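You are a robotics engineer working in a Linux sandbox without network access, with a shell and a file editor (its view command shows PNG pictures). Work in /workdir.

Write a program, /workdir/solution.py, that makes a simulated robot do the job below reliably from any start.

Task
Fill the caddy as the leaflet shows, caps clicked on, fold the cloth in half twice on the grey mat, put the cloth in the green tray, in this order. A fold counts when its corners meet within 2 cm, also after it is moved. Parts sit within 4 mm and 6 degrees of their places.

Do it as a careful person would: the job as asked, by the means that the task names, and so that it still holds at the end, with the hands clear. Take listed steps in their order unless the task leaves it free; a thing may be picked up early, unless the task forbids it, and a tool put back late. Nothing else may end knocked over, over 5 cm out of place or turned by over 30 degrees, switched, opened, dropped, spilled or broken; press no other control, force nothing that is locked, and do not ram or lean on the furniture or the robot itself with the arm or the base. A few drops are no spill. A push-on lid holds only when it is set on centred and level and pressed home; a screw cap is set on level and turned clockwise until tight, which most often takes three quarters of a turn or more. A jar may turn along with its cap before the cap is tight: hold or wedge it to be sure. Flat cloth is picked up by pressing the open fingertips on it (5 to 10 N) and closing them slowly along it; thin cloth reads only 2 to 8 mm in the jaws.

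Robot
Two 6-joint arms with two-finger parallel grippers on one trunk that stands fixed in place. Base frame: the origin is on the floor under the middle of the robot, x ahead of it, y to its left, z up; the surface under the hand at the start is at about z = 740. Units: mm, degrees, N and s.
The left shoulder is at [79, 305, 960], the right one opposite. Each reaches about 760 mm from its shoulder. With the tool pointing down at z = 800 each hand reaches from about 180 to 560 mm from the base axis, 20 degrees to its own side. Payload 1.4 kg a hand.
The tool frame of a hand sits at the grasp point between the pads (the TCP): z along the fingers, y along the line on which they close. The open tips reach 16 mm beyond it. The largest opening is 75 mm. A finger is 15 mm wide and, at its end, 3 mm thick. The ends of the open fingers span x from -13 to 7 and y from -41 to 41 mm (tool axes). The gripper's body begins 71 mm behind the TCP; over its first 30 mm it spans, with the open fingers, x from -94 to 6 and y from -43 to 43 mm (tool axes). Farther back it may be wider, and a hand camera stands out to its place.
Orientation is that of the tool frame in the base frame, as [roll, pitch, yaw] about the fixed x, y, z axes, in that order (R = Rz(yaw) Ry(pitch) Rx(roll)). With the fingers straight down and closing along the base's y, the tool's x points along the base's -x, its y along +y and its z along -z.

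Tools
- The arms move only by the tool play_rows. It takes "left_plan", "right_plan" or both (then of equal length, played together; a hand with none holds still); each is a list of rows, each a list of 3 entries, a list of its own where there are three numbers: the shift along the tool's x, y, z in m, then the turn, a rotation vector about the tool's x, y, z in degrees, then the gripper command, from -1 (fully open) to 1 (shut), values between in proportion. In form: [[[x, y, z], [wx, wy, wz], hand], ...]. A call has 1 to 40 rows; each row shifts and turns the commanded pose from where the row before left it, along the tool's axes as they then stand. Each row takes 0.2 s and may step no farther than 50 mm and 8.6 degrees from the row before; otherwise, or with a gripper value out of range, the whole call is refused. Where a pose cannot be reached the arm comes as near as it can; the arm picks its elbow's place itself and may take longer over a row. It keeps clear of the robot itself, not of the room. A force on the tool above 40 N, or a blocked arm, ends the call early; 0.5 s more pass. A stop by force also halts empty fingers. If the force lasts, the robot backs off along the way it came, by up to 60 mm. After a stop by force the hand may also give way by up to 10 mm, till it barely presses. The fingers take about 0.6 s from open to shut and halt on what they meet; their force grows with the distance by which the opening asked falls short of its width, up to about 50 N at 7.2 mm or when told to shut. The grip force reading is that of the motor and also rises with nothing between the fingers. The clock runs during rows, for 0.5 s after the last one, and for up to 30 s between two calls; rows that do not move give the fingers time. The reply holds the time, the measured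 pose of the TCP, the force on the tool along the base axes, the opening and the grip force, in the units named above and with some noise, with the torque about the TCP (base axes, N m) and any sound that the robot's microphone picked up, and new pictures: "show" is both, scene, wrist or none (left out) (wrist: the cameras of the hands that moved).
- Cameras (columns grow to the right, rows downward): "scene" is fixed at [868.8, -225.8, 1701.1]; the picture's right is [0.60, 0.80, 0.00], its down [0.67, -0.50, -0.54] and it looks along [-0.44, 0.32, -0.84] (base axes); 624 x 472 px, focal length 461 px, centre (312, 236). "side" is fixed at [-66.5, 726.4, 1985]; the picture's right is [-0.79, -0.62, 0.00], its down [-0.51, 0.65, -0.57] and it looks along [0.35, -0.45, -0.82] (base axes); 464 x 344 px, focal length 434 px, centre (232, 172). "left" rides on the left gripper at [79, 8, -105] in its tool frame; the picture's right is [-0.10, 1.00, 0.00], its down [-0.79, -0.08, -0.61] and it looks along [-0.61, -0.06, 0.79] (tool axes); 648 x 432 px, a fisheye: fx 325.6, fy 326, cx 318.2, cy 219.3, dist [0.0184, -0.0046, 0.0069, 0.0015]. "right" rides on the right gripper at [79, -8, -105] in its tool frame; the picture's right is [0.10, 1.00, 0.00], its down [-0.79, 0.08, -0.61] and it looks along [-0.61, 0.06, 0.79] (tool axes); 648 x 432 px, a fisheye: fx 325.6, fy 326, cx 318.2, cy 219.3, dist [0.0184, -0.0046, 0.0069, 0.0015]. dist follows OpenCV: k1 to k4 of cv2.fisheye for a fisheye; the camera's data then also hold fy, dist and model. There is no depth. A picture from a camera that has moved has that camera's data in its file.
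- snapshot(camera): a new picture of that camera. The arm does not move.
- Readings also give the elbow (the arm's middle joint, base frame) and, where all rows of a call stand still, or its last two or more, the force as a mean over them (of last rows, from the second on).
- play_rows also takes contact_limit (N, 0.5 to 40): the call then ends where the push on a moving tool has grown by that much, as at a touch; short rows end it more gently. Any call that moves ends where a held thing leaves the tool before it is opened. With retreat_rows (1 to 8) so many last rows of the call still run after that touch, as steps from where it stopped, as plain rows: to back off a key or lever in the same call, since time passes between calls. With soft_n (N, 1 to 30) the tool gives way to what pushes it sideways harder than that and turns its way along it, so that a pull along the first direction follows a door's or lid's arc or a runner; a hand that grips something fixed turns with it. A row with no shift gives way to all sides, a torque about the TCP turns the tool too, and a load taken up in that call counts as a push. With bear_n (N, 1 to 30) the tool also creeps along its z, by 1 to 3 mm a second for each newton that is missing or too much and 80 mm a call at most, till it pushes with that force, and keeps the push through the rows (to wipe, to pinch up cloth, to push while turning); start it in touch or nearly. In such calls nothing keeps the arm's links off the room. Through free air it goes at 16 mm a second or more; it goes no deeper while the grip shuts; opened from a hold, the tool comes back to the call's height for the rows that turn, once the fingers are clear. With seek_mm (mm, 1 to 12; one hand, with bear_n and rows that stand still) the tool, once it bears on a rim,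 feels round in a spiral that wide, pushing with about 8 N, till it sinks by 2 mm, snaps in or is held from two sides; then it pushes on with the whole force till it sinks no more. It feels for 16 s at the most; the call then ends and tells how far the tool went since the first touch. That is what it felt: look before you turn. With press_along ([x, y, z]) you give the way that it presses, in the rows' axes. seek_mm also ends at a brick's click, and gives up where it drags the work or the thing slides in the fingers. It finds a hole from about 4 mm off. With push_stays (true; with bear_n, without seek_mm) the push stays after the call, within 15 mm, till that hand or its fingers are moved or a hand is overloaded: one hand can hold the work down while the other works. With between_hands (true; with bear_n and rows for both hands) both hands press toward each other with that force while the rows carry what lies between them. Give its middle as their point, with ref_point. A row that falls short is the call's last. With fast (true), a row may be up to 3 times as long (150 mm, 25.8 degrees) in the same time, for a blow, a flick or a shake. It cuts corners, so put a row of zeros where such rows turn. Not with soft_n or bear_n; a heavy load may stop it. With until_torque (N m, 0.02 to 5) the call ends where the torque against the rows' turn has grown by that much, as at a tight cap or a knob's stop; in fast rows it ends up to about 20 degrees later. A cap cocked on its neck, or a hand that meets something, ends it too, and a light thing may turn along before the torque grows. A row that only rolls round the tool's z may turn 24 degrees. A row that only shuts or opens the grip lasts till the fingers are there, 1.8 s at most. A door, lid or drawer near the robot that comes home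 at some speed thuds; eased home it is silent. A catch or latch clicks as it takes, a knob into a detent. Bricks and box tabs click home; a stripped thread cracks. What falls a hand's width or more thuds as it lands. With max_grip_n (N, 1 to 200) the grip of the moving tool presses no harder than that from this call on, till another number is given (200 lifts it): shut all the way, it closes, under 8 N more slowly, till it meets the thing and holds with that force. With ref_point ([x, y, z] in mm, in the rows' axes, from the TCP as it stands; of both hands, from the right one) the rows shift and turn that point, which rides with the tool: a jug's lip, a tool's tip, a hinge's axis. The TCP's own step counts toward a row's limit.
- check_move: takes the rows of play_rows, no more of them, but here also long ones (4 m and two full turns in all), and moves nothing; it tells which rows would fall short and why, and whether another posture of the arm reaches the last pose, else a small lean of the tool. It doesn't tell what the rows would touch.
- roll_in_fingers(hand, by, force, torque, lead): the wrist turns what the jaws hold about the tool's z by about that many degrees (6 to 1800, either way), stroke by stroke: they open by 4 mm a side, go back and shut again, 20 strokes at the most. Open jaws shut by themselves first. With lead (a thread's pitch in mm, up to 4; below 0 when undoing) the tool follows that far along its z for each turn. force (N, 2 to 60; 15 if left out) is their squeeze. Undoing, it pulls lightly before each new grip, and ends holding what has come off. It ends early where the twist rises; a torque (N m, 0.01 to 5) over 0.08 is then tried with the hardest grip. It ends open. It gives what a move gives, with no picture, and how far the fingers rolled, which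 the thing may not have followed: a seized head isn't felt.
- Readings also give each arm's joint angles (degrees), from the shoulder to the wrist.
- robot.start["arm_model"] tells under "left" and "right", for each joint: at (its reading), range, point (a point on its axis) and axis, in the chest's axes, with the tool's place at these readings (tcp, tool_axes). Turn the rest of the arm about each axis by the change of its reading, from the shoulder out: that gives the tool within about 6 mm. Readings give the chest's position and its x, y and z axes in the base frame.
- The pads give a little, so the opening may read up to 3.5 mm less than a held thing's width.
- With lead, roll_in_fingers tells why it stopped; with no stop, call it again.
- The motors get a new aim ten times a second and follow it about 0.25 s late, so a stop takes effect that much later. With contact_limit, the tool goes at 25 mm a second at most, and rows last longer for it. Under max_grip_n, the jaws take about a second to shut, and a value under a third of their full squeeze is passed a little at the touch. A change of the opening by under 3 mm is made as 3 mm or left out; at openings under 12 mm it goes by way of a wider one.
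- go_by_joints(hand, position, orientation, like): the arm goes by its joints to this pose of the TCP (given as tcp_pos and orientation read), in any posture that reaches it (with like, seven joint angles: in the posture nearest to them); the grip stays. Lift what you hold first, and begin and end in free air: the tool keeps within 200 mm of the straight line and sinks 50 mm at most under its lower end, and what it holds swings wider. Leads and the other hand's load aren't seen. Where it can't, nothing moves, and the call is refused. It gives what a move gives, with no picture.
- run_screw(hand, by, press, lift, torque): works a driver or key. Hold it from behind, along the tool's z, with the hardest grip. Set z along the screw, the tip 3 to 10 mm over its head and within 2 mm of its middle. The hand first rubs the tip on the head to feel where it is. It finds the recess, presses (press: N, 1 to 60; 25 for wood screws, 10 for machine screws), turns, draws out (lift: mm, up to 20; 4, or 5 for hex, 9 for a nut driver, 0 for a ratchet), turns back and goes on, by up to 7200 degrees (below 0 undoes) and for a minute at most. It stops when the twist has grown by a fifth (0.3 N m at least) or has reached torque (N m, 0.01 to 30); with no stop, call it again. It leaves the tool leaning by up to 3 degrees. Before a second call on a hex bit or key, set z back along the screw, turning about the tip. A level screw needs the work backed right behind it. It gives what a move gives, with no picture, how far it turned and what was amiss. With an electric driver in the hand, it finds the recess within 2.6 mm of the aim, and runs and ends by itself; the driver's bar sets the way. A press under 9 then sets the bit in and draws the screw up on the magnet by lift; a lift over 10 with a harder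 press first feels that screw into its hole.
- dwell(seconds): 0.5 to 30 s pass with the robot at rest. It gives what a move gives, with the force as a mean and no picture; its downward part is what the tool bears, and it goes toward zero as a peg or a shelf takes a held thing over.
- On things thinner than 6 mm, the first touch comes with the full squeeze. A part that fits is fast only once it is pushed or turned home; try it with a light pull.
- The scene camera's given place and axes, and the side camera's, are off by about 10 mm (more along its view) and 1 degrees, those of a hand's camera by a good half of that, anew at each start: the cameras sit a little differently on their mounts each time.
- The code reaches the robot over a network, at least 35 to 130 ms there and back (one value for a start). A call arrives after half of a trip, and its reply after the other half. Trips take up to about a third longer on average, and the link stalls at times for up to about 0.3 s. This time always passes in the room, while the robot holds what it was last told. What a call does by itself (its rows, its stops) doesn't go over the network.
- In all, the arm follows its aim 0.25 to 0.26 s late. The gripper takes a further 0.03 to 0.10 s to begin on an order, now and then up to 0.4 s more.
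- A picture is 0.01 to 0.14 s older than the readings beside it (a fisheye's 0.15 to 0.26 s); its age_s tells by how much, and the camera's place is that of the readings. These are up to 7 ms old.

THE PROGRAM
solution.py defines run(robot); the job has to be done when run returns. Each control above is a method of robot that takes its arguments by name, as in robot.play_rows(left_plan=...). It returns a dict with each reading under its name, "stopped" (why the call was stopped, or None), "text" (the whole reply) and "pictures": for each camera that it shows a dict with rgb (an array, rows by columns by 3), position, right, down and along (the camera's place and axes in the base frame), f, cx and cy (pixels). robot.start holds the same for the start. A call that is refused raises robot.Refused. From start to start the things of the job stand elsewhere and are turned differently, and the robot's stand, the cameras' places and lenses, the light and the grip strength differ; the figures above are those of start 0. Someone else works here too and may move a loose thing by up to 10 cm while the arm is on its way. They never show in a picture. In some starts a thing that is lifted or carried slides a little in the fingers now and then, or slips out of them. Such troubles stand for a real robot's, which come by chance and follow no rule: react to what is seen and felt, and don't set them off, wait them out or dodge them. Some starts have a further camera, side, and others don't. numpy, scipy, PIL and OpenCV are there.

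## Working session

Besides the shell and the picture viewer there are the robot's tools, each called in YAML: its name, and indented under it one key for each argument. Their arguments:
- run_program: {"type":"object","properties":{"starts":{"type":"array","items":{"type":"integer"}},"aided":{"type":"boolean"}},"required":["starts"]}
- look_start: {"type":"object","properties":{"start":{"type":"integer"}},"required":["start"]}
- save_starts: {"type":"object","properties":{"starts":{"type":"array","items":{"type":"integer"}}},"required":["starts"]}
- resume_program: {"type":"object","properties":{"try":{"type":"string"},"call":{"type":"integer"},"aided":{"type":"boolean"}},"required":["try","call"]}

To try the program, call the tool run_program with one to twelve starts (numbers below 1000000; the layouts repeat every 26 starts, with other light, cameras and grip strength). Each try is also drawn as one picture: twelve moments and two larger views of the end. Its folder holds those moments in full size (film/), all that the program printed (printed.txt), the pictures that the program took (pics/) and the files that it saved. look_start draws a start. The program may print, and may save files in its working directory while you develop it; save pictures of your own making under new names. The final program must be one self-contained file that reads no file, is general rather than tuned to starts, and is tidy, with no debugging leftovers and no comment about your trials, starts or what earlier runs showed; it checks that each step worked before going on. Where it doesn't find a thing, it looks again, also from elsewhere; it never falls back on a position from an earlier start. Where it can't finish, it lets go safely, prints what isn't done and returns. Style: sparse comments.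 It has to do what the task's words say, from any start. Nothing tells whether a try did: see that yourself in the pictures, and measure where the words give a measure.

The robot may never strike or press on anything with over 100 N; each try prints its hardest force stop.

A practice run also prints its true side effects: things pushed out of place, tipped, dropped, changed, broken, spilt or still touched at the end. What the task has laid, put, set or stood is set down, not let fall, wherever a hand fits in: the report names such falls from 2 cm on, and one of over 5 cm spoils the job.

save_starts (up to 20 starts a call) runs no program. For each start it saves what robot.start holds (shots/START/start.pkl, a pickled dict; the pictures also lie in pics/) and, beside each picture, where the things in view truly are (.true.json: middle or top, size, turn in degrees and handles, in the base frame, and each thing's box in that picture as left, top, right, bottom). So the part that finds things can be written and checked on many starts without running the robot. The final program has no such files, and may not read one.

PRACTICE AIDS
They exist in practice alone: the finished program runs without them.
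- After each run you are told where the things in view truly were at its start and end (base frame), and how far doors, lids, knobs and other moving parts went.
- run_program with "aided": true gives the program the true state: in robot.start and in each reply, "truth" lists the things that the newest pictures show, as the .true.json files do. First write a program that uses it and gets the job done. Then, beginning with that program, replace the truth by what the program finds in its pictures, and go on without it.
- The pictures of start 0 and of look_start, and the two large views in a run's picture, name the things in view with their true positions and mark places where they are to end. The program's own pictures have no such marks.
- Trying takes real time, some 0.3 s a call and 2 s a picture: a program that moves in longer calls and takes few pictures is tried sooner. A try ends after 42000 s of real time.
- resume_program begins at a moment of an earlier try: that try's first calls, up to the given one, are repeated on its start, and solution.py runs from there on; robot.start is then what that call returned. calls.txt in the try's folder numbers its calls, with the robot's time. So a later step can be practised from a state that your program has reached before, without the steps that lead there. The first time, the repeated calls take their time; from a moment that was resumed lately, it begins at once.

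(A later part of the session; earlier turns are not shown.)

run_program:
  starts: [131,132,133,134,135,136,137,138,139,140]

```text
start 131: the program ran to its end; ended at 1377 s after 663 calls; force stops 0; side effects: none; picture: runs/188_start131/film.png
truly, at the start (base frame, mm): marker caddy middle [689.0, 77.0, 763.0], turned -174.0 degrees; black marker middle [473.0, 147.0, 755.0], turned -90.0 degrees; blue marker middle [473.0, 235.0, 755.0], turned -90.0 degrees; red marker middle [473.0, 105.0, 755.0], turned -90.0 degrees; green marker middle [473.0, 191.0, 755.0], turned -90.0 degrees; board eraser middle [657.0, 225.0, 755.0], turned -103.0 degrees; board spray bottle middle [375.0, -120.0, 798.0], turned -109.0 degrees; black marker cap middle [454.0, 25.0, 750.0], turned 161.0 degrees; blue marker cap middle [392.0, -14.0, 750.0], turned -91.0 degrees; red marker cap middle [631.0, -65.0, 752.0], turned -139.0 degrees; green marker cap middle [362.0, 231.0, 750.0], turned 118.0 degrees; cloth middle [613.0, -254.0, 744.0], its own corners [[433.0, -133.0, 743.0], [491.0, -433.0, 743.0], [792.0, -370.0, 741.0], [738.0, -86.0, 743.0]], 99% lying open; grey mat top [584.0, -255.0, 742.0], turned -90.0 degrees; tray top [654.0, -588.0, 744.0], turned -84.0 degrees
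truly, at the end (base frame, mm): marker caddy middle [689.0, 77.0, 763.0], turned -174.0 degrees; black marker middle [758.0, 54.0, 810.0], turned -129.0 degrees; blue marker middle [713.0, 51.0, 810.0], turned -114.0 degrees; red marker middle [671.0, 45.0, 810.0], turned -68.0 degrees; green marker middle [627.0, 40.0, 810.0], turned -73.0 degrees; board eraser middle [715.0, 101.0, 761.0], turned -174.0 degrees; board spray bottle middle [628.0, 92.0, 804.0], turned -150.0 degrees; black marker cap middle [758.0, 54.0, 864.0], turned 116.0 degrees; blue marker cap middle [713.0, 51.0, 864.0], turned 137.0 degrees; red marker cap middle [671.0, 45.0, 864.0], turned 167.0 degrees; green marker cap middle [627.0, 40.0, 864.0], turned 116.0 degrees; cloth middle [651.0, -585.0, 750.0], its own corners [[698.0, -683.0, 747.0], [706.0, -663.0, 747.0], [700.0, -672.0, 745.0], [705.0, -670.0, 757.0]], 27% lying open; grey mat top [584.0, -255.0, 742.0], turned -90.0 degrees; tray top [636.0, -590.0, 744.0], turned -95.0 degrees
Done

start 132: the program ran to its end; ended at 1374 s after 658 calls; force stops 0; side effects: none; picture: runs/188_start132/film.png
truly, at the start (base frame, mm): marker caddy middle [621.0, 293.0, 763.0], turned 115.0 degrees; black marker middle [373.0, 397.0, 755.0], turned -90.0 degrees; blue marker middle [373.0, 485.0, 755.0], turned -90.0 degrees; red marker middle [373.0, 355.0, 755.0], turned -90.0 degrees; green marker middle [373.0, 441.0, 755.0], turned -90.0 degrees; board eraser middle [516.0, 470.0, 755.0], turned 110.0 degrees; board spray bottle middle [448.0, 219.0, 798.0], turned 57.0 degrees; black marker cap middle [411.0, 278.0, 750.0], turned 159.0 degrees; blue marker cap middle [315.0, 304.0, 750.0],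 turned 10.0 degrees; red marker cap middle [389.0, 217.0, 750.0], turned 65.0 degrees; green marker cap middle [287.0, 60.0, 751.0], turned -91.0 degrees; cloth middle [471.0, -35.0, 744.0], its own corners [[303.0, 101.0, 743.0], [333.0, -202.0, 743.0], [639.0, -167.0, 743.0], [611.0, 120.0, 743.0]], 99% lying open; grey mat top [484.0, -5.0, 742.0], turned -90.0 degrees; tray top [602.0, -321.0, 744.0], turned -103.0 degrees
truly, at the end (base frame, mm): marker caddy middle [614.0, 295.0, 763.0], turned 136.0 degrees; black marker middle [642.0, 227.0, 810.0], turned -47.0 degrees; blue marker middle [608.0, 257.0, 810.0], turned -53.0 degrees; red marker middle [577.0, 288.0, 810.0], turned -139.0 degrees; green marker middle [545.0, 319.0, 810.0], turned -131.0 degrees; board eraser middle [647.0, 291.0, 761.0], turned -44.0 degrees; board spray bottle middle [583.0, 353.0, 804.0], turned -30.0 degrees; black marker cap middle [642.0, 227.0, 864.0], turned -124.0 degrees; blue marker cap middle [608.0, 257.0, 864.0], turned -156.0 degrees; red marker cap middle [577.0, 288.0, 864.0], turned 146.0 degrees; green marker cap middle [545.0, 319.0, 864.0], turned 111.0 degrees; cloth middle [597.0, -327.0, 748.0], its own corners [[654.0, -413.0, 755.0], [651.0, -412.0, 751.0], [649.0, -412.0, 745.0], [652.0, -410.0, 756.0]], 26% lying open; grey mat top [484.0, -5.0, 742.0], turned -90.0 degrees; tray top [589.0, -316.0, 744.0], turned -101.0 degrees
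Done

start 133: the program ran to its end; ended at 1292 s after 619 calls; force stops 0; side effects: none; picture: runs/188_start133/film.png
truly, at the start (base frame, mm): marker caddy middle [557.0, 248.0, 763.0], turned -171.0 degrees; black marker middle [373.0, 397.0, 755.0], turned -90.0 degrees; blue marker middle [373.0, 485.0, 755.0], turned -90.0 degrees; red marker middle [373.0, 355.0, 755.0], turned -90.0 degrees; green marker middle [373.0, 441.0, 755.0], turned -90.0 degrees; board eraser middle [669.0, 444.0, 755.0], turned 115.0 degrees; board spray bottle middle [512.0, 400.0, 798.0], turned -144.0 degrees; black marker cap middle [531.0, 483.0, 750.0], turned 92.0 degrees; blue marker cap middle [363.0, 272.0, 750.0], turned -70.0 degrees; red marker cap middle [464.0, 522.0, 750.0], turned -166.0 degrees; green marker cap middle [273.0, 469.0, 750.0], turned 80.0 degrees; cloth middle [473.0, -29.0, 744.0], its own corners [[293.0, 92.0, 743.0], [351.0, -208.0, 743.0], [652.0, -145.0, 743.0], [598.0, 139.0, 743.0]], 99% lying open; grey mat top [484.0, -5.0, 742.0], turned -90.0 degrees; tray top [680.0, -327.0, 744.0], turned -90.0 degrees
truly, at the end (base frame, mm): marker caddy middle [558.0, 248.0, 763.0], turned -171.0 degrees; black marker middle [628.0, 229.0, 810.0], turned -10.0 degrees; blue marker middle [584.0, 222.0, 810.0], turned -138.0 degrees; red marker middle [540.0, 215.0, 810.0], turned -87.0 degrees; green marker middle [497.0, 210.0, 810.0], turned -26.0 degrees; board eraser middle [583.0, 272.0, 761.0], turned -171.0 degrees; board spray bottle middle [493.0, 260.0, 804.0], turned 121.0 degrees; black marker cap middle [628.0, 229.0, 864.0], turned 149.0 degrees; blue marker cap middle [584.0, 222.0, 864.0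], turned 129.0 degrees; red marker cap middle [540.0, 215.0, 864.0], turned 111.0 degrees; green marker cap middle [497.0, 210.0, 864.0], turned -151.0 degrees; cloth middle [673.0, -341.0, 748.0], its own corners [[748.0, -410.0, 751.0], [748.0, -411.0, 750.0], [746.0, -408.0, 745.0], [749.0, -409.0, 753.0]], 26% lying open; grey mat top [484.0, -5.0, 742.0], turned -90.0 degrees; tray top [666.0, -329.0, 744.0], turned -91.0 degrees
Done

start 134: the program ran to its end; ended at 1332 s after 669 calls; force stops 0; side effects: none; picture: runs/188_start134/film.png
truly, at the start (base frame, mm): marker caddy middle [601.0, 348.0, 763.0], turned 131.0 degrees; black marker middle [373.0, 447.0, 755.0], turned -90.0 degrees; blue marker middle [373.0, 535.0, 755.0], turned -90.0 degrees; red marker middle [373.0, 405.0, 755.0], turned -90.0 degrees; green marker middle [373.0, 491.0, 755.0], turned -90.0 degrees; board eraser middle [580.0, 525.0, 755.0], turned 60.0 degrees; board spray bottle middle [388.0, 284.0, 798.0], turned -156.0 degrees; black marker cap middle [320.0, 331.0, 750.0], turned -85.0 degrees; blue marker cap middle [431.0, 357.0, 750.0], turned -128.0 degrees; red marker cap middle [476.0, 251.0, 751.0], turned 85.0 degrees; green marker cap middle [487.0, 554.0, 750.0], turned 136.0 degrees; cloth middle [511.0, 55.0, 744.0], its own corners [[341.0, 189.0, 743.0], [376.0, -115.0, 743.0], [681.0, -74.0, 743.0], [648.0, 213.0, 743.0]], 99% lying open; grey mat top [484.0, 45.0, 742.0], turned -90.0 degrees; tray top [662.0, -274.0, 744.0], turned -88.0 degrees
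truly, at the end (base frame, mm): marker caddy middle [601.0, 348.0, 763.0], turned 131.0 degrees; black marker middle [622.0, 278.0, 810.0], turned -57.0 degrees; blue marker middle [593.0, 312.0, 810.0], turned -33.0 degrees; red marker middle [565.0, 345.0, 810.0], turned -132.0 degrees; green marker middle [536.0, 378.0, 810.0], turned -126.0 degrees; board eraser middle [634.0, 342.0, 761.0], turned -49.0 degrees; board spray bottle middle [575.0, 408.0, 804.0], turned 104.0 degrees; black marker cap middle [622.0, 278.0, 864.0], turned -173.0 degrees; blue marker cap middle [593.0, 312.0, 864.0], turned -121.0 degrees; red marker cap middle [565.0, 345.0, 864.0], turned -131.0 degrees; green marker cap middle [536.0, 378.0, 864.0], turned 150.0 degrees; cloth middle [660.0, -295.0, 748.0], its own corners [[730.0, -366.0, 761.0], [733.0, -366.0, 755.0], [736.0, -357.0, 754.0], [733.0, -363.0, 761.0]], 26% lying open; grey mat top [484.0, 45.0, 742.0], turned -90.0 degrees; tray top [650.0, -279.0, 744.0], turned -90.0 degrees
Done

start 135: the program ran to its end; ended at 1168 s after 606 calls; force stops 0; side effects: none; picture: runs/188_start135/film.png
truly, at the start (base frame, mm): marker caddy middle [531.0, 163.0, 764.0], turned -99.0 degrees; black marker middle [323.0, 297.0, 755.0], turned -90.0 degrees; blue marker middle [323.0, 385.0, 755.0], turned -90.0 degrees; red marker middle [323.0, 255.0, 755.0], turned -90.0 degrees; green marker middle [323.0, 341.0, 755.0], turned -90.0 degrees; board eraser middle [517.0, 336.0, 755.0], turned -20.0 degrees; board spray bottle middle [419.0, 202.0, 798.0], turned -156.0 degrees; black marker cap middle [343.0, 101.0, 751.0], turned 99.0 degrees; blue marker cap middle [231.0, 158.0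, 750.0], turned -84.0 degrees; red marker cap middle [426.0, 338.0, 750.0], turned -93.0 degrees; green marker cap middle [353.0, 176.0, 750.0], turned -27.0 degrees; cloth middle [416.0, -91.0, 744.0], its own corners [[245.0, 42.0, 743.0], [282.0, -262.0, 743.0], [587.0, -219.0, 743.0], [552.0, 67.0, 746.0]], 99% lying open; grey mat top [434.0, -105.0, 742.0], turned -90.0 degrees; tray top [625.0, -400.0, 744.0], turned -85.0 degrees
truly, at the end (base frame, mm): marker caddy middle [531.0, 163.0, 764.0], turned -99.0 degrees; black marker middle [570.0, 223.0, 810.0], turned -112.0 degrees; blue marker middle [564.0, 180.0, 811.0], turned -139.0 degrees; red marker middle [556.0, 137.0, 811.0], turned -72.0 degrees; green marker middle [551.0, 94.0, 812.0], turned -65.0 degrees; board eraser middle [515.0, 194.0, 762.0], turned 81.0 degrees; board spray bottle middle [501.0, 108.0, 806.0], turned 151.0 degrees; black marker cap middle [571.0, 224.0, 865.0], turned 102.0 degrees; blue marker cap middle [564.0, 181.0, 865.0], turned 148.0 degrees; red marker cap middle [556.0, 138.0, 866.0], turned -157.0 degrees; green marker cap middle [551.0, 94.0, 866.0], turned -170.0 degrees; cloth middle [627.0, -422.0, 748.0], its own corners [[699.0, -484.0, 759.0], [703.0, -486.0, 759.0], [696.0, -493.0, 752.0], [704.0, -481.0, 758.0]], 26% lying open; grey mat top [434.0, -105.0, 742.0], turned -90.0 degrees; tray top [618.0, -408.0, 744.0], turned -86.0 degrees
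Done

start 136: the program ran to its end; ended at 1362 s after 684 calls; force stops 0; side effects: none; picture: runs/188_start136/film.png
truly, at the start (base frame, mm): marker caddy middle [545.0, 317.0, 763.0], turned 88.0 degrees; black marker middle [323.0, 397.0, 755.0], turned -90.0 degrees; blue marker middle [323.0, 485.0, 755.0], turned -90.0 degrees; red marker middle [323.0, 355.0, 755.0], turned -90.0 degrees; green marker middle [323.0, 441.0, 755.0], turned -90.0 degrees; board eraser middle [494.0, 482.0, 755.0], turned 7.0 degrees; board spray bottle middle [415.0, 212.0, 798.0], turned 90.0 degrees; black marker cap middle [208.0, 421.0, 750.0], turned -66.0 degrees; blue marker cap middle [341.0, 232.0, 750.0], turned -174.0 degrees; red marker cap middle [415.0, 297.0, 750.0], turned -3.0 degrees; green marker cap middle [333.0, 305.0, 750.0], turned -129.0 degrees; cloth middle [410.0, 6.0, 744.0], its own corners [[239.0, 139.0, 743.0], [276.0, -165.0, 743.0], [581.0, -122.0, 743.0], [546.0, 165.0, 743.0]], 99% lying open; grey mat top [434.0, -5.0, 742.0], turned -90.0 degrees; tray top [505.0, -336.0, 744.0], turned -95.0 degrees
truly, at the end (base frame, mm): marker caddy middle [542.0, 317.0, 763.0], turned 69.0 degrees; black marker middle [490.0, 266.0, 810.0], turned -121.0 degrees; blue marker middle [505.0, 308.0, 810.0], turned -126.0 degrees; red marker middle [522.0, 348.0, 810.0], turned -121.0 degrees; green marker middle [537.0, 388.0, 810.0], turned -107.0 degrees; board eraser middle [551.0, 284.0, 761.0], turned 69.0 degrees; board spray bottle middle [582.0, 367.0, 804.0], turned 47.0 degrees; black marker cap middle [490.0, 266.0, 864.0], turned -166.0 degrees; blue marker cap middle [505.0, 308.0, 864.0], turned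 -105.0 degrees; red marker cap middle [522.0, 348.0, 864.0], turned 149.0 degrees; green marker cap middle [537.0, 388.0, 864.0], turned 119.0 degrees; cloth middle [504.0, -355.0, 748.0], its own corners [[574.0, -430.0, 755.0], [570.0, -428.0, 753.0], [563.0, -432.0, 751.0], [574.0, -421.0, 753.0]], 26% lying open; grey mat top [434.0, -5.0, 742.0], turned -90.0 degrees; tray top [505.0, -336.0, 744.0], turned -95.0 degrees
Done

start 137: the program ran to its end; ended at 1274 s after 608 calls; force stops 0; side effects: none; picture: runs/188_start137/film.png
truly, at the start (base frame, mm): marker caddy middle [600.0, 240.0, 763.0], turned -34.0 degrees; black marker middle [373.0, 347.0, 755.0], turned -90.0 degrees; blue marker middle [373.0, 435.0, 755.0], turned -90.0 degrees; red marker middle [373.0, 305.0, 755.0], turned -90.0 degrees; green marker middle [373.0, 391.0, 755.0], turned -90.0 degrees; board eraser middle [492.0, 425.0, 755.0], turned 103.0 degrees; board spray bottle middle [419.0, 254.0, 798.0], turned -165.0 degrees; black marker cap middle [304.0, 213.0, 750.0], turned -160.0 degrees; blue marker cap middle [267.0, 444.0, 750.0], turned -97.0 degrees; red marker cap middle [596.0, 382.0, 750.0], turned 16.0 degrees; green marker cap middle [416.0, 181.0, 750.0], turned -50.0 degrees; cloth middle [500.0, -75.0, 744.0], its own corners [[331.0, 61.0, 743.0], [363.0, -243.0, 743.0], [669.0, -206.0, 743.0], [639.0, 81.0, 743.0]], 99% lying open; grey mat top [484.0, -55.0, 742.0], turned -90.0 degrees; tray top [533.0, -362.0, 744.0], turned -83.0 degrees
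truly, at the end (base frame, mm): marker caddy middle [600.0, 240.0, 763.0], turned -34.0 degrees; black marker middle [561.0, 302.0, 810.0], turned -37.0 degrees; blue marker middle [599.0, 277.0, 810.0], turned -62.0 degrees; red marker middle [635.0, 253.0, 810.0], turned -48.0 degrees; green marker middle [672.0, 228.0, 810.0], turned -49.0 degrees; board eraser middle [567.0, 239.0, 761.0], turned -34.0 degrees; board spray bottle middle [637.0, 189.0, 804.0], turned 169.0 degrees; black marker cap middle [561.0, 302.0, 864.0], turned 143.0 degrees; blue marker cap middle [599.0, 277.0, 864.0], turned -114.0 degrees; red marker cap middle [635.0, 253.0, 864.0], turned -121.0 degrees; green marker cap middle [672.0, 228.0, 864.0], turned -145.0 degrees; cloth middle [531.0, -380.0, 748.0], its own corners [[614.0, -442.0, 753.0], [609.0, -443.0, 750.0], [610.0, -442.0, 745.0], [611.0, -442.0, 754.0]], 26% lying open; grey mat top [484.0, -55.0, 742.0], turned -90.0 degrees; tray top [531.0, -369.0, 744.0], turned -85.0 degrees
Done

start 138: the program ran to its end; ended at 1219 s after 587 calls; force stops 0; side effects: none; picture: runs/188_start138/film.png
truly, at the start (base frame, mm): marker caddy middle [509.0, 365.0, 763.0], turned -87.0 degrees; black marker middle [373.0, 447.0, 755.0], turned -90.0 degrees; blue marker middle [373.0, 535.0, 755.0], turned -90.0 degrees; red marker middle [373.0, 405.0, 755.0], turned -90.0 degrees; green marker middle [373.0, 491.0, 755.0], turned -90.0 degrees; board eraser middle [637.0, 502.0, 755.0], turned -116.0 degrees; board spray bottle middle [415.0, 343.0, 798.0], turned -106.0 degrees; black marker cap middle [613.0, 318.0, 750.0], turned 94.0 degrees; blue marker cap middle [420.0, 271.0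, 750.0], turned -88.0 degrees; red marker cap middle [431.0, 579.0, 750.0], turned -26.0 degrees; green marker cap middle [342.0, 284.0, 750.0], turned -119.0 degrees; cloth middle [509.0, 49.0, 744.0], its own corners [[362.0, 208.0, 743.0], [348.0, -97.0, 743.0], [656.0, -105.0, 743.0], [670.0, 183.0, 743.0]], 98% lying open; grey mat top [484.0, 45.0, 742.0], turned -90.0 degrees; tray top [582.0, -289.0, 744.0], turned -89.0 degrees
truly, at the end (base frame, mm): marker caddy middle [509.0, 365.0, 763.0], turned -87.0 degrees; black marker middle [536.0, 432.0, 810.0], turned -123.0 degrees; red marker middle [540.0, 344.0, 810.0], turned -21.0 degrees; green marker middle [543.0, 301.0, 810.0], turned -43.0 degrees; board eraser middle [487.0, 392.0, 761.0], turned -88.0 degrees; board spray bottle middle [493.0, 304.0, 804.0], turned 159.0 degrees; black marker cap middle [536.0, 432.0, 864.0], turned 167.0 degrees; blue marker cap middle [538.0, 389.0, 864.0], turned 173.0 degrees; red marker cap middle [540.0, 344.0, 864.0], turned -148.0 degrees; green marker cap middle [543.0, 301.0, 864.0], turned 154.0 degrees; cloth middle [590.0, -303.0, 748.0], its own corners [[660.0, -372.0, 752.0], [661.0, -376.0, 751.0], [661.0, -375.0, 745.0], [661.0, -372.0, 755.0]], 25% lying open; grey mat top [484.0, 45.0, 742.0], turned -90.0 degrees; tray top [582.0, -289.0, 744.0], turned -89.0 degrees
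Done

start 139: the program ran to its end; ended at 1523 s after 774 calls; force stops 0; side effects: none; picture: runs/188_start139/film.png
truly, at the start (base frame, mm): marker caddy middle [582.0, 322.0, 763.0], turned 65.0 degrees; black marker middle [373.0, 397.0, 755.0], turned -90.0 degrees; blue marker middle [373.0, 485.0, 755.0], turned -90.0 degrees; red marker middle [373.0, 355.0, 755.0], turned -90.0 degrees; green marker middle [373.0, 441.0, 755.0], turned -90.0 degrees; board eraser middle [562.0, 470.0, 755.0], turned -5.0 degrees; board spray bottle middle [333.0, 272.0, 798.0], turned -104.0 degrees; black marker cap middle [276.0, 460.0, 750.0], turned 119.0 degrees; blue marker cap middle [436.0, 239.0, 750.0], turned 45.0 degrees; red marker cap middle [266.0, 327.0, 750.0], turned -142.0 degrees; green marker cap middle [263.0, 205.0, 750.0], turned -49.0 degrees; cloth middle [459.0, -14.0, 744.0], its own corners [[303.0, 136.0, 743.0], [307.0, -169.0, 743.0], [615.0, -159.0, 743.0], [611.0, 129.0, 743.0]], 100% lying open; grey mat top [484.0, -5.0, 742.0], turned -90.0 degrees; tray top [659.0, -333.0, 744.0], turned -99.0 degrees
truly, at the end (base frame, mm): marker caddy middle [582.0, 322.0, 763.0], turned 65.0 degrees; black marker middle [526.0, 275.0, 810.0], turned -134.0 degrees; blue marker middle [545.0, 315.0, 810.0], turned -130.0 degrees; red marker middle [564.0, 355.0, 810.0], turned -124.0 degrees; green marker middle [584.0, 394.0, 810.0], turned -102.0 degrees; board eraser middle [590.0, 289.0, 761.0], turned 65.0 degrees; board spray bottle middle [625.0, 369.0, 804.0], turned -110.0 degrees; black marker cap middle [526.0, 275.0, 864.0], turned -146.0 degrees; blue marker cap middle [545.0, 315.0, 864.0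], turned 169.0 degrees; red marker cap middle [564.0, 355.0, 864.0], turned 146.0 degrees; green marker cap middle [584.0, 394.0, 864.0], turned 137.0 degrees; cloth middle [659.0, -339.0, 751.0], its own corners [[723.0, -422.0, 755.0], [721.0, -406.0, 747.0], [722.0, -415.0, 745.0], [725.0, -414.0, 751.0]], 26% lying open; grey mat top [484.0, -5.0, 742.0], turned -90.0 degrees; tray top [656.0, -322.0, 744.0], turned -98.0 degrees
Done

start 140: the program ran to its end; ended at 1240 s after 620 calls; force stops 0; side effects: none; picture: runs/188_start140/film.png
truly, at the start (base frame, mm): marker caddy middle [579.0, 254.0, 763.0], turned -179.0 degrees; black marker middle [373.0, 397.0, 755.0], turned -90.0 degrees; blue marker middle [373.0, 485.0, 755.0], turned -90.0 degrees; red marker middle [373.0, 355.0, 755.0], turned -90.0 degrees; green marker middle [373.0, 441.0, 755.0], turned -90.0 degrees; board eraser middle [529.0, 449.0, 755.0], turned -17.0 degrees; board spray bottle middle [423.0, 208.0, 798.0], turned -63.0 degrees; black marker cap middle [666.0, 360.0, 750.0], turned -51.0 degrees; blue marker cap middle [280.0, 279.0, 750.0], turned -36.0 degrees; red marker cap middle [370.0, 283.0, 750.0], turned -145.0 degrees; green marker cap middle [334.0, 205.0, 750.0], turned -9.0 degrees; cloth middle [518.0, -1.0, 744.0], its own corners [[345.0, 129.0, 743.0], [386.0, -174.0, 743.0], [691.0, -126.0, 741.0], [652.0, 160.0, 743.0]], 99% lying open; grey mat top [484.0, -5.0, 742.0], turned -90.0 degrees; tray top [676.0, -319.0, 744.0], turned -76.0 degrees
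truly, at the end (base frame, mm): marker caddy middle [579.0, 254.0, 763.0], turned -179.0 degrees; black marker middle [645.0, 225.0, 810.0], turned -44.0 degrees; blue marker middle [601.0, 224.0, 810.0], turned -46.0 degrees; red marker middle [559.0, 224.0, 810.0], turned -60.0 degrees; green marker middle [515.0, 224.0, 810.0], turned -132.0 degrees; board eraser middle [607.0, 275.0, 761.0], turned 1.0 degrees; board spray bottle middle [519.0, 274.0, 804.0], turned -138.0 degrees; black marker cap middle [645.0, 225.0, 864.0], turned 89.0 degrees; blue marker cap middle [601.0, 224.0, 864.0], turned 121.0 degrees; red marker cap middle [559.0, 224.0, 864.0], turned -130.0 degrees; green marker cap middle [515.0, 224.0, 864.0], turned 93.0 degrees; cloth middle [670.0, -341.0, 749.0], its own corners [[758.0, -394.0, 752.0], [753.0, -386.0, 746.0], [753.0, -389.0, 745.0], [764.0, -385.0, 748.0]], 27% lying open; grey mat top [484.0, -5.0, 742.0], turned -90.0 degrees; tray top [660.0, -331.0, 744.0], turned -78.0 degrees
Done
```

```bash
cd /workdir && cp dev/final188.txt dev/fallback188.txt; ls runs/188_start131/film runs/188_start131/pics | tail -22; cat dev/full.py
```

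```text
627_right.json
627_right.png
642_right.json
642_right.png
658_right.json
658_right.png
661_right.json
661_right.png
672_right.json
672_right.png
675_right.json
675_right.png
691_right.json
691_right.png
695_right.json
695_right.png
706_right.json
706_right.png
716_right.json
716_right.png
718_right.json
718_right.png
def run(robot):
    robot = Rec(robot); t0 = time.time()
    try:
        pick_variant()
        b = restore(Job, robot) if robot.start['clock'] > 1 else Job(robot); stage = getattr(b, 'step', 0)
        for k, name in enumerate(K('steps', ['survey', 'fill', 'fold_once', 'fold_again', 'stow'])):
            if k < stage: continue
            getattr(b, name)(); b.clear_off(); b.shot(name); b.step = k + 1
            if k > 1: b.tell(name.upper())
            checkpoint(b, name.replace('_', '-'))
    except Stuck as e: log('STUCK', e, *[f.name for f in traceback.extract_tb(e.__traceback__)][1:]); print('STUCK', e); b.give_up()
    except Exception: print(traceback.format_exc()[-300:]); log(traceback.format_exc())
    print('calls', robot.n, 'real %.0f' % (time.time() - t0))
```

View /workdir/runs/188_start131/film.png

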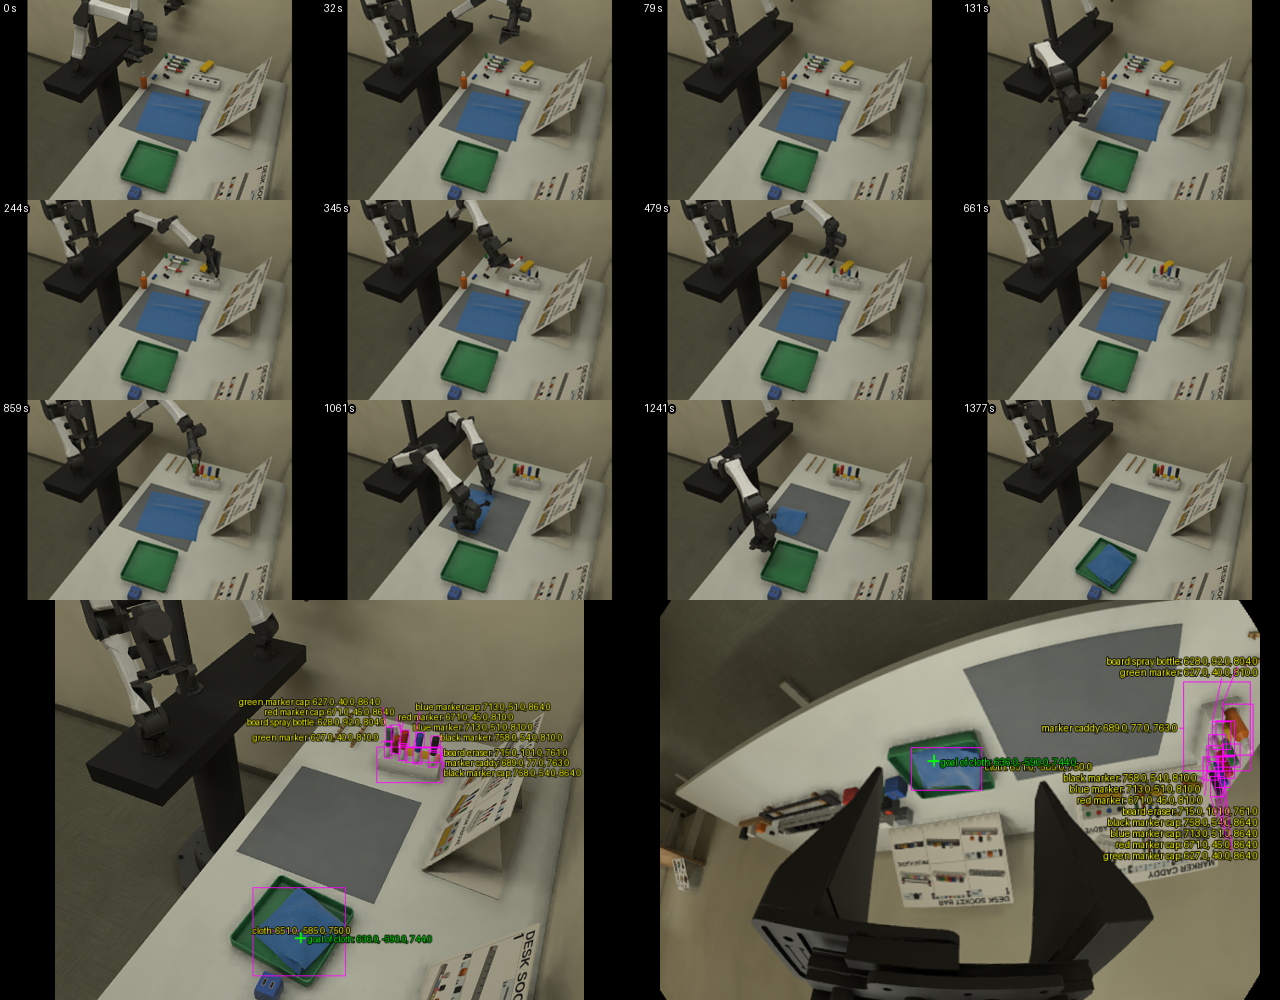

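```bash
cd /workdir && ./var.sh none "[dict()]" dbg cdbg full && python3 -c "import solution" && cat t162.py | head -40
```

```text
import sys,glob,re,numpy as np
def uv(p): return '%3d,%3d,%2d'%(round((p[0]-p[1])*.707),round((p[0]+p[1])*.707),p[2])
rows=[]
for r in sys.argv[1:]:
  for d in sorted(glob.glob(f'runs/{r}_start*')):
    s=int(d.split('start')[1].split('_')[0]); L=[re.sub(r' +',' ',l).strip() for l in open(d+'/out.txt',errors='ignore')]
    n=re.search(r"'n': '?(\w+)",' '.join(L[:3])); n=n[1] if n else ''
    P=lambda l:[np.array(p.split(','),float) for p in l.split('|')[1:4] if p.count(',')==2]
    i=[k for k,l in enumerate(L) if l.startswith('FOLD_ONCE')]
    if not i: continue
    f1=P(L[i[0]]); L=L[i[0]:]
    g=lambda t:[l for l in L if l.startswith(t)]
    if not g('FOLD_AGAIN') or 'SPREAD' not in g('FOLD_AGAIN')[0]: print('FAILED',d); continue
    laid=g('laid')[0]; ab=g('above')[0]; f2=g('FOLD_AGAIN')[0]; end=[l for l in L if 'SPREAD' in l][-1]
    S=lambda l:'%2s/%2s'%re.search(r'SPREAD (\d+) xy (\d+)',l).groups()
    ra=g('raised'); pin=g('pinch')[len(ra)-1].split()
    a=P(ab); dc1=P(laid)[1]-f1[1]
    rows.append(((n,int(S(f2)[3:])),'V'+n+' %s.%-4d L%-2d %s%d t%-2s F1 %3d,%3d|%3d,%3d r%3d,%3d,%3d dc1 %3d,%3d up %s F2 %s %s E %s'%(r,s,s%26,pin[1][0],len(ra),laid.split()[0][4:],*f1[0][:2],*f1[1][:2],*P(ra[-1])[0],*dc1[:2],'|'.join(map(uv,a)),'|'.join(map(uv,P(f2))),S(f2),S(end))))
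for r in sorted(rows): print(r[1])
```

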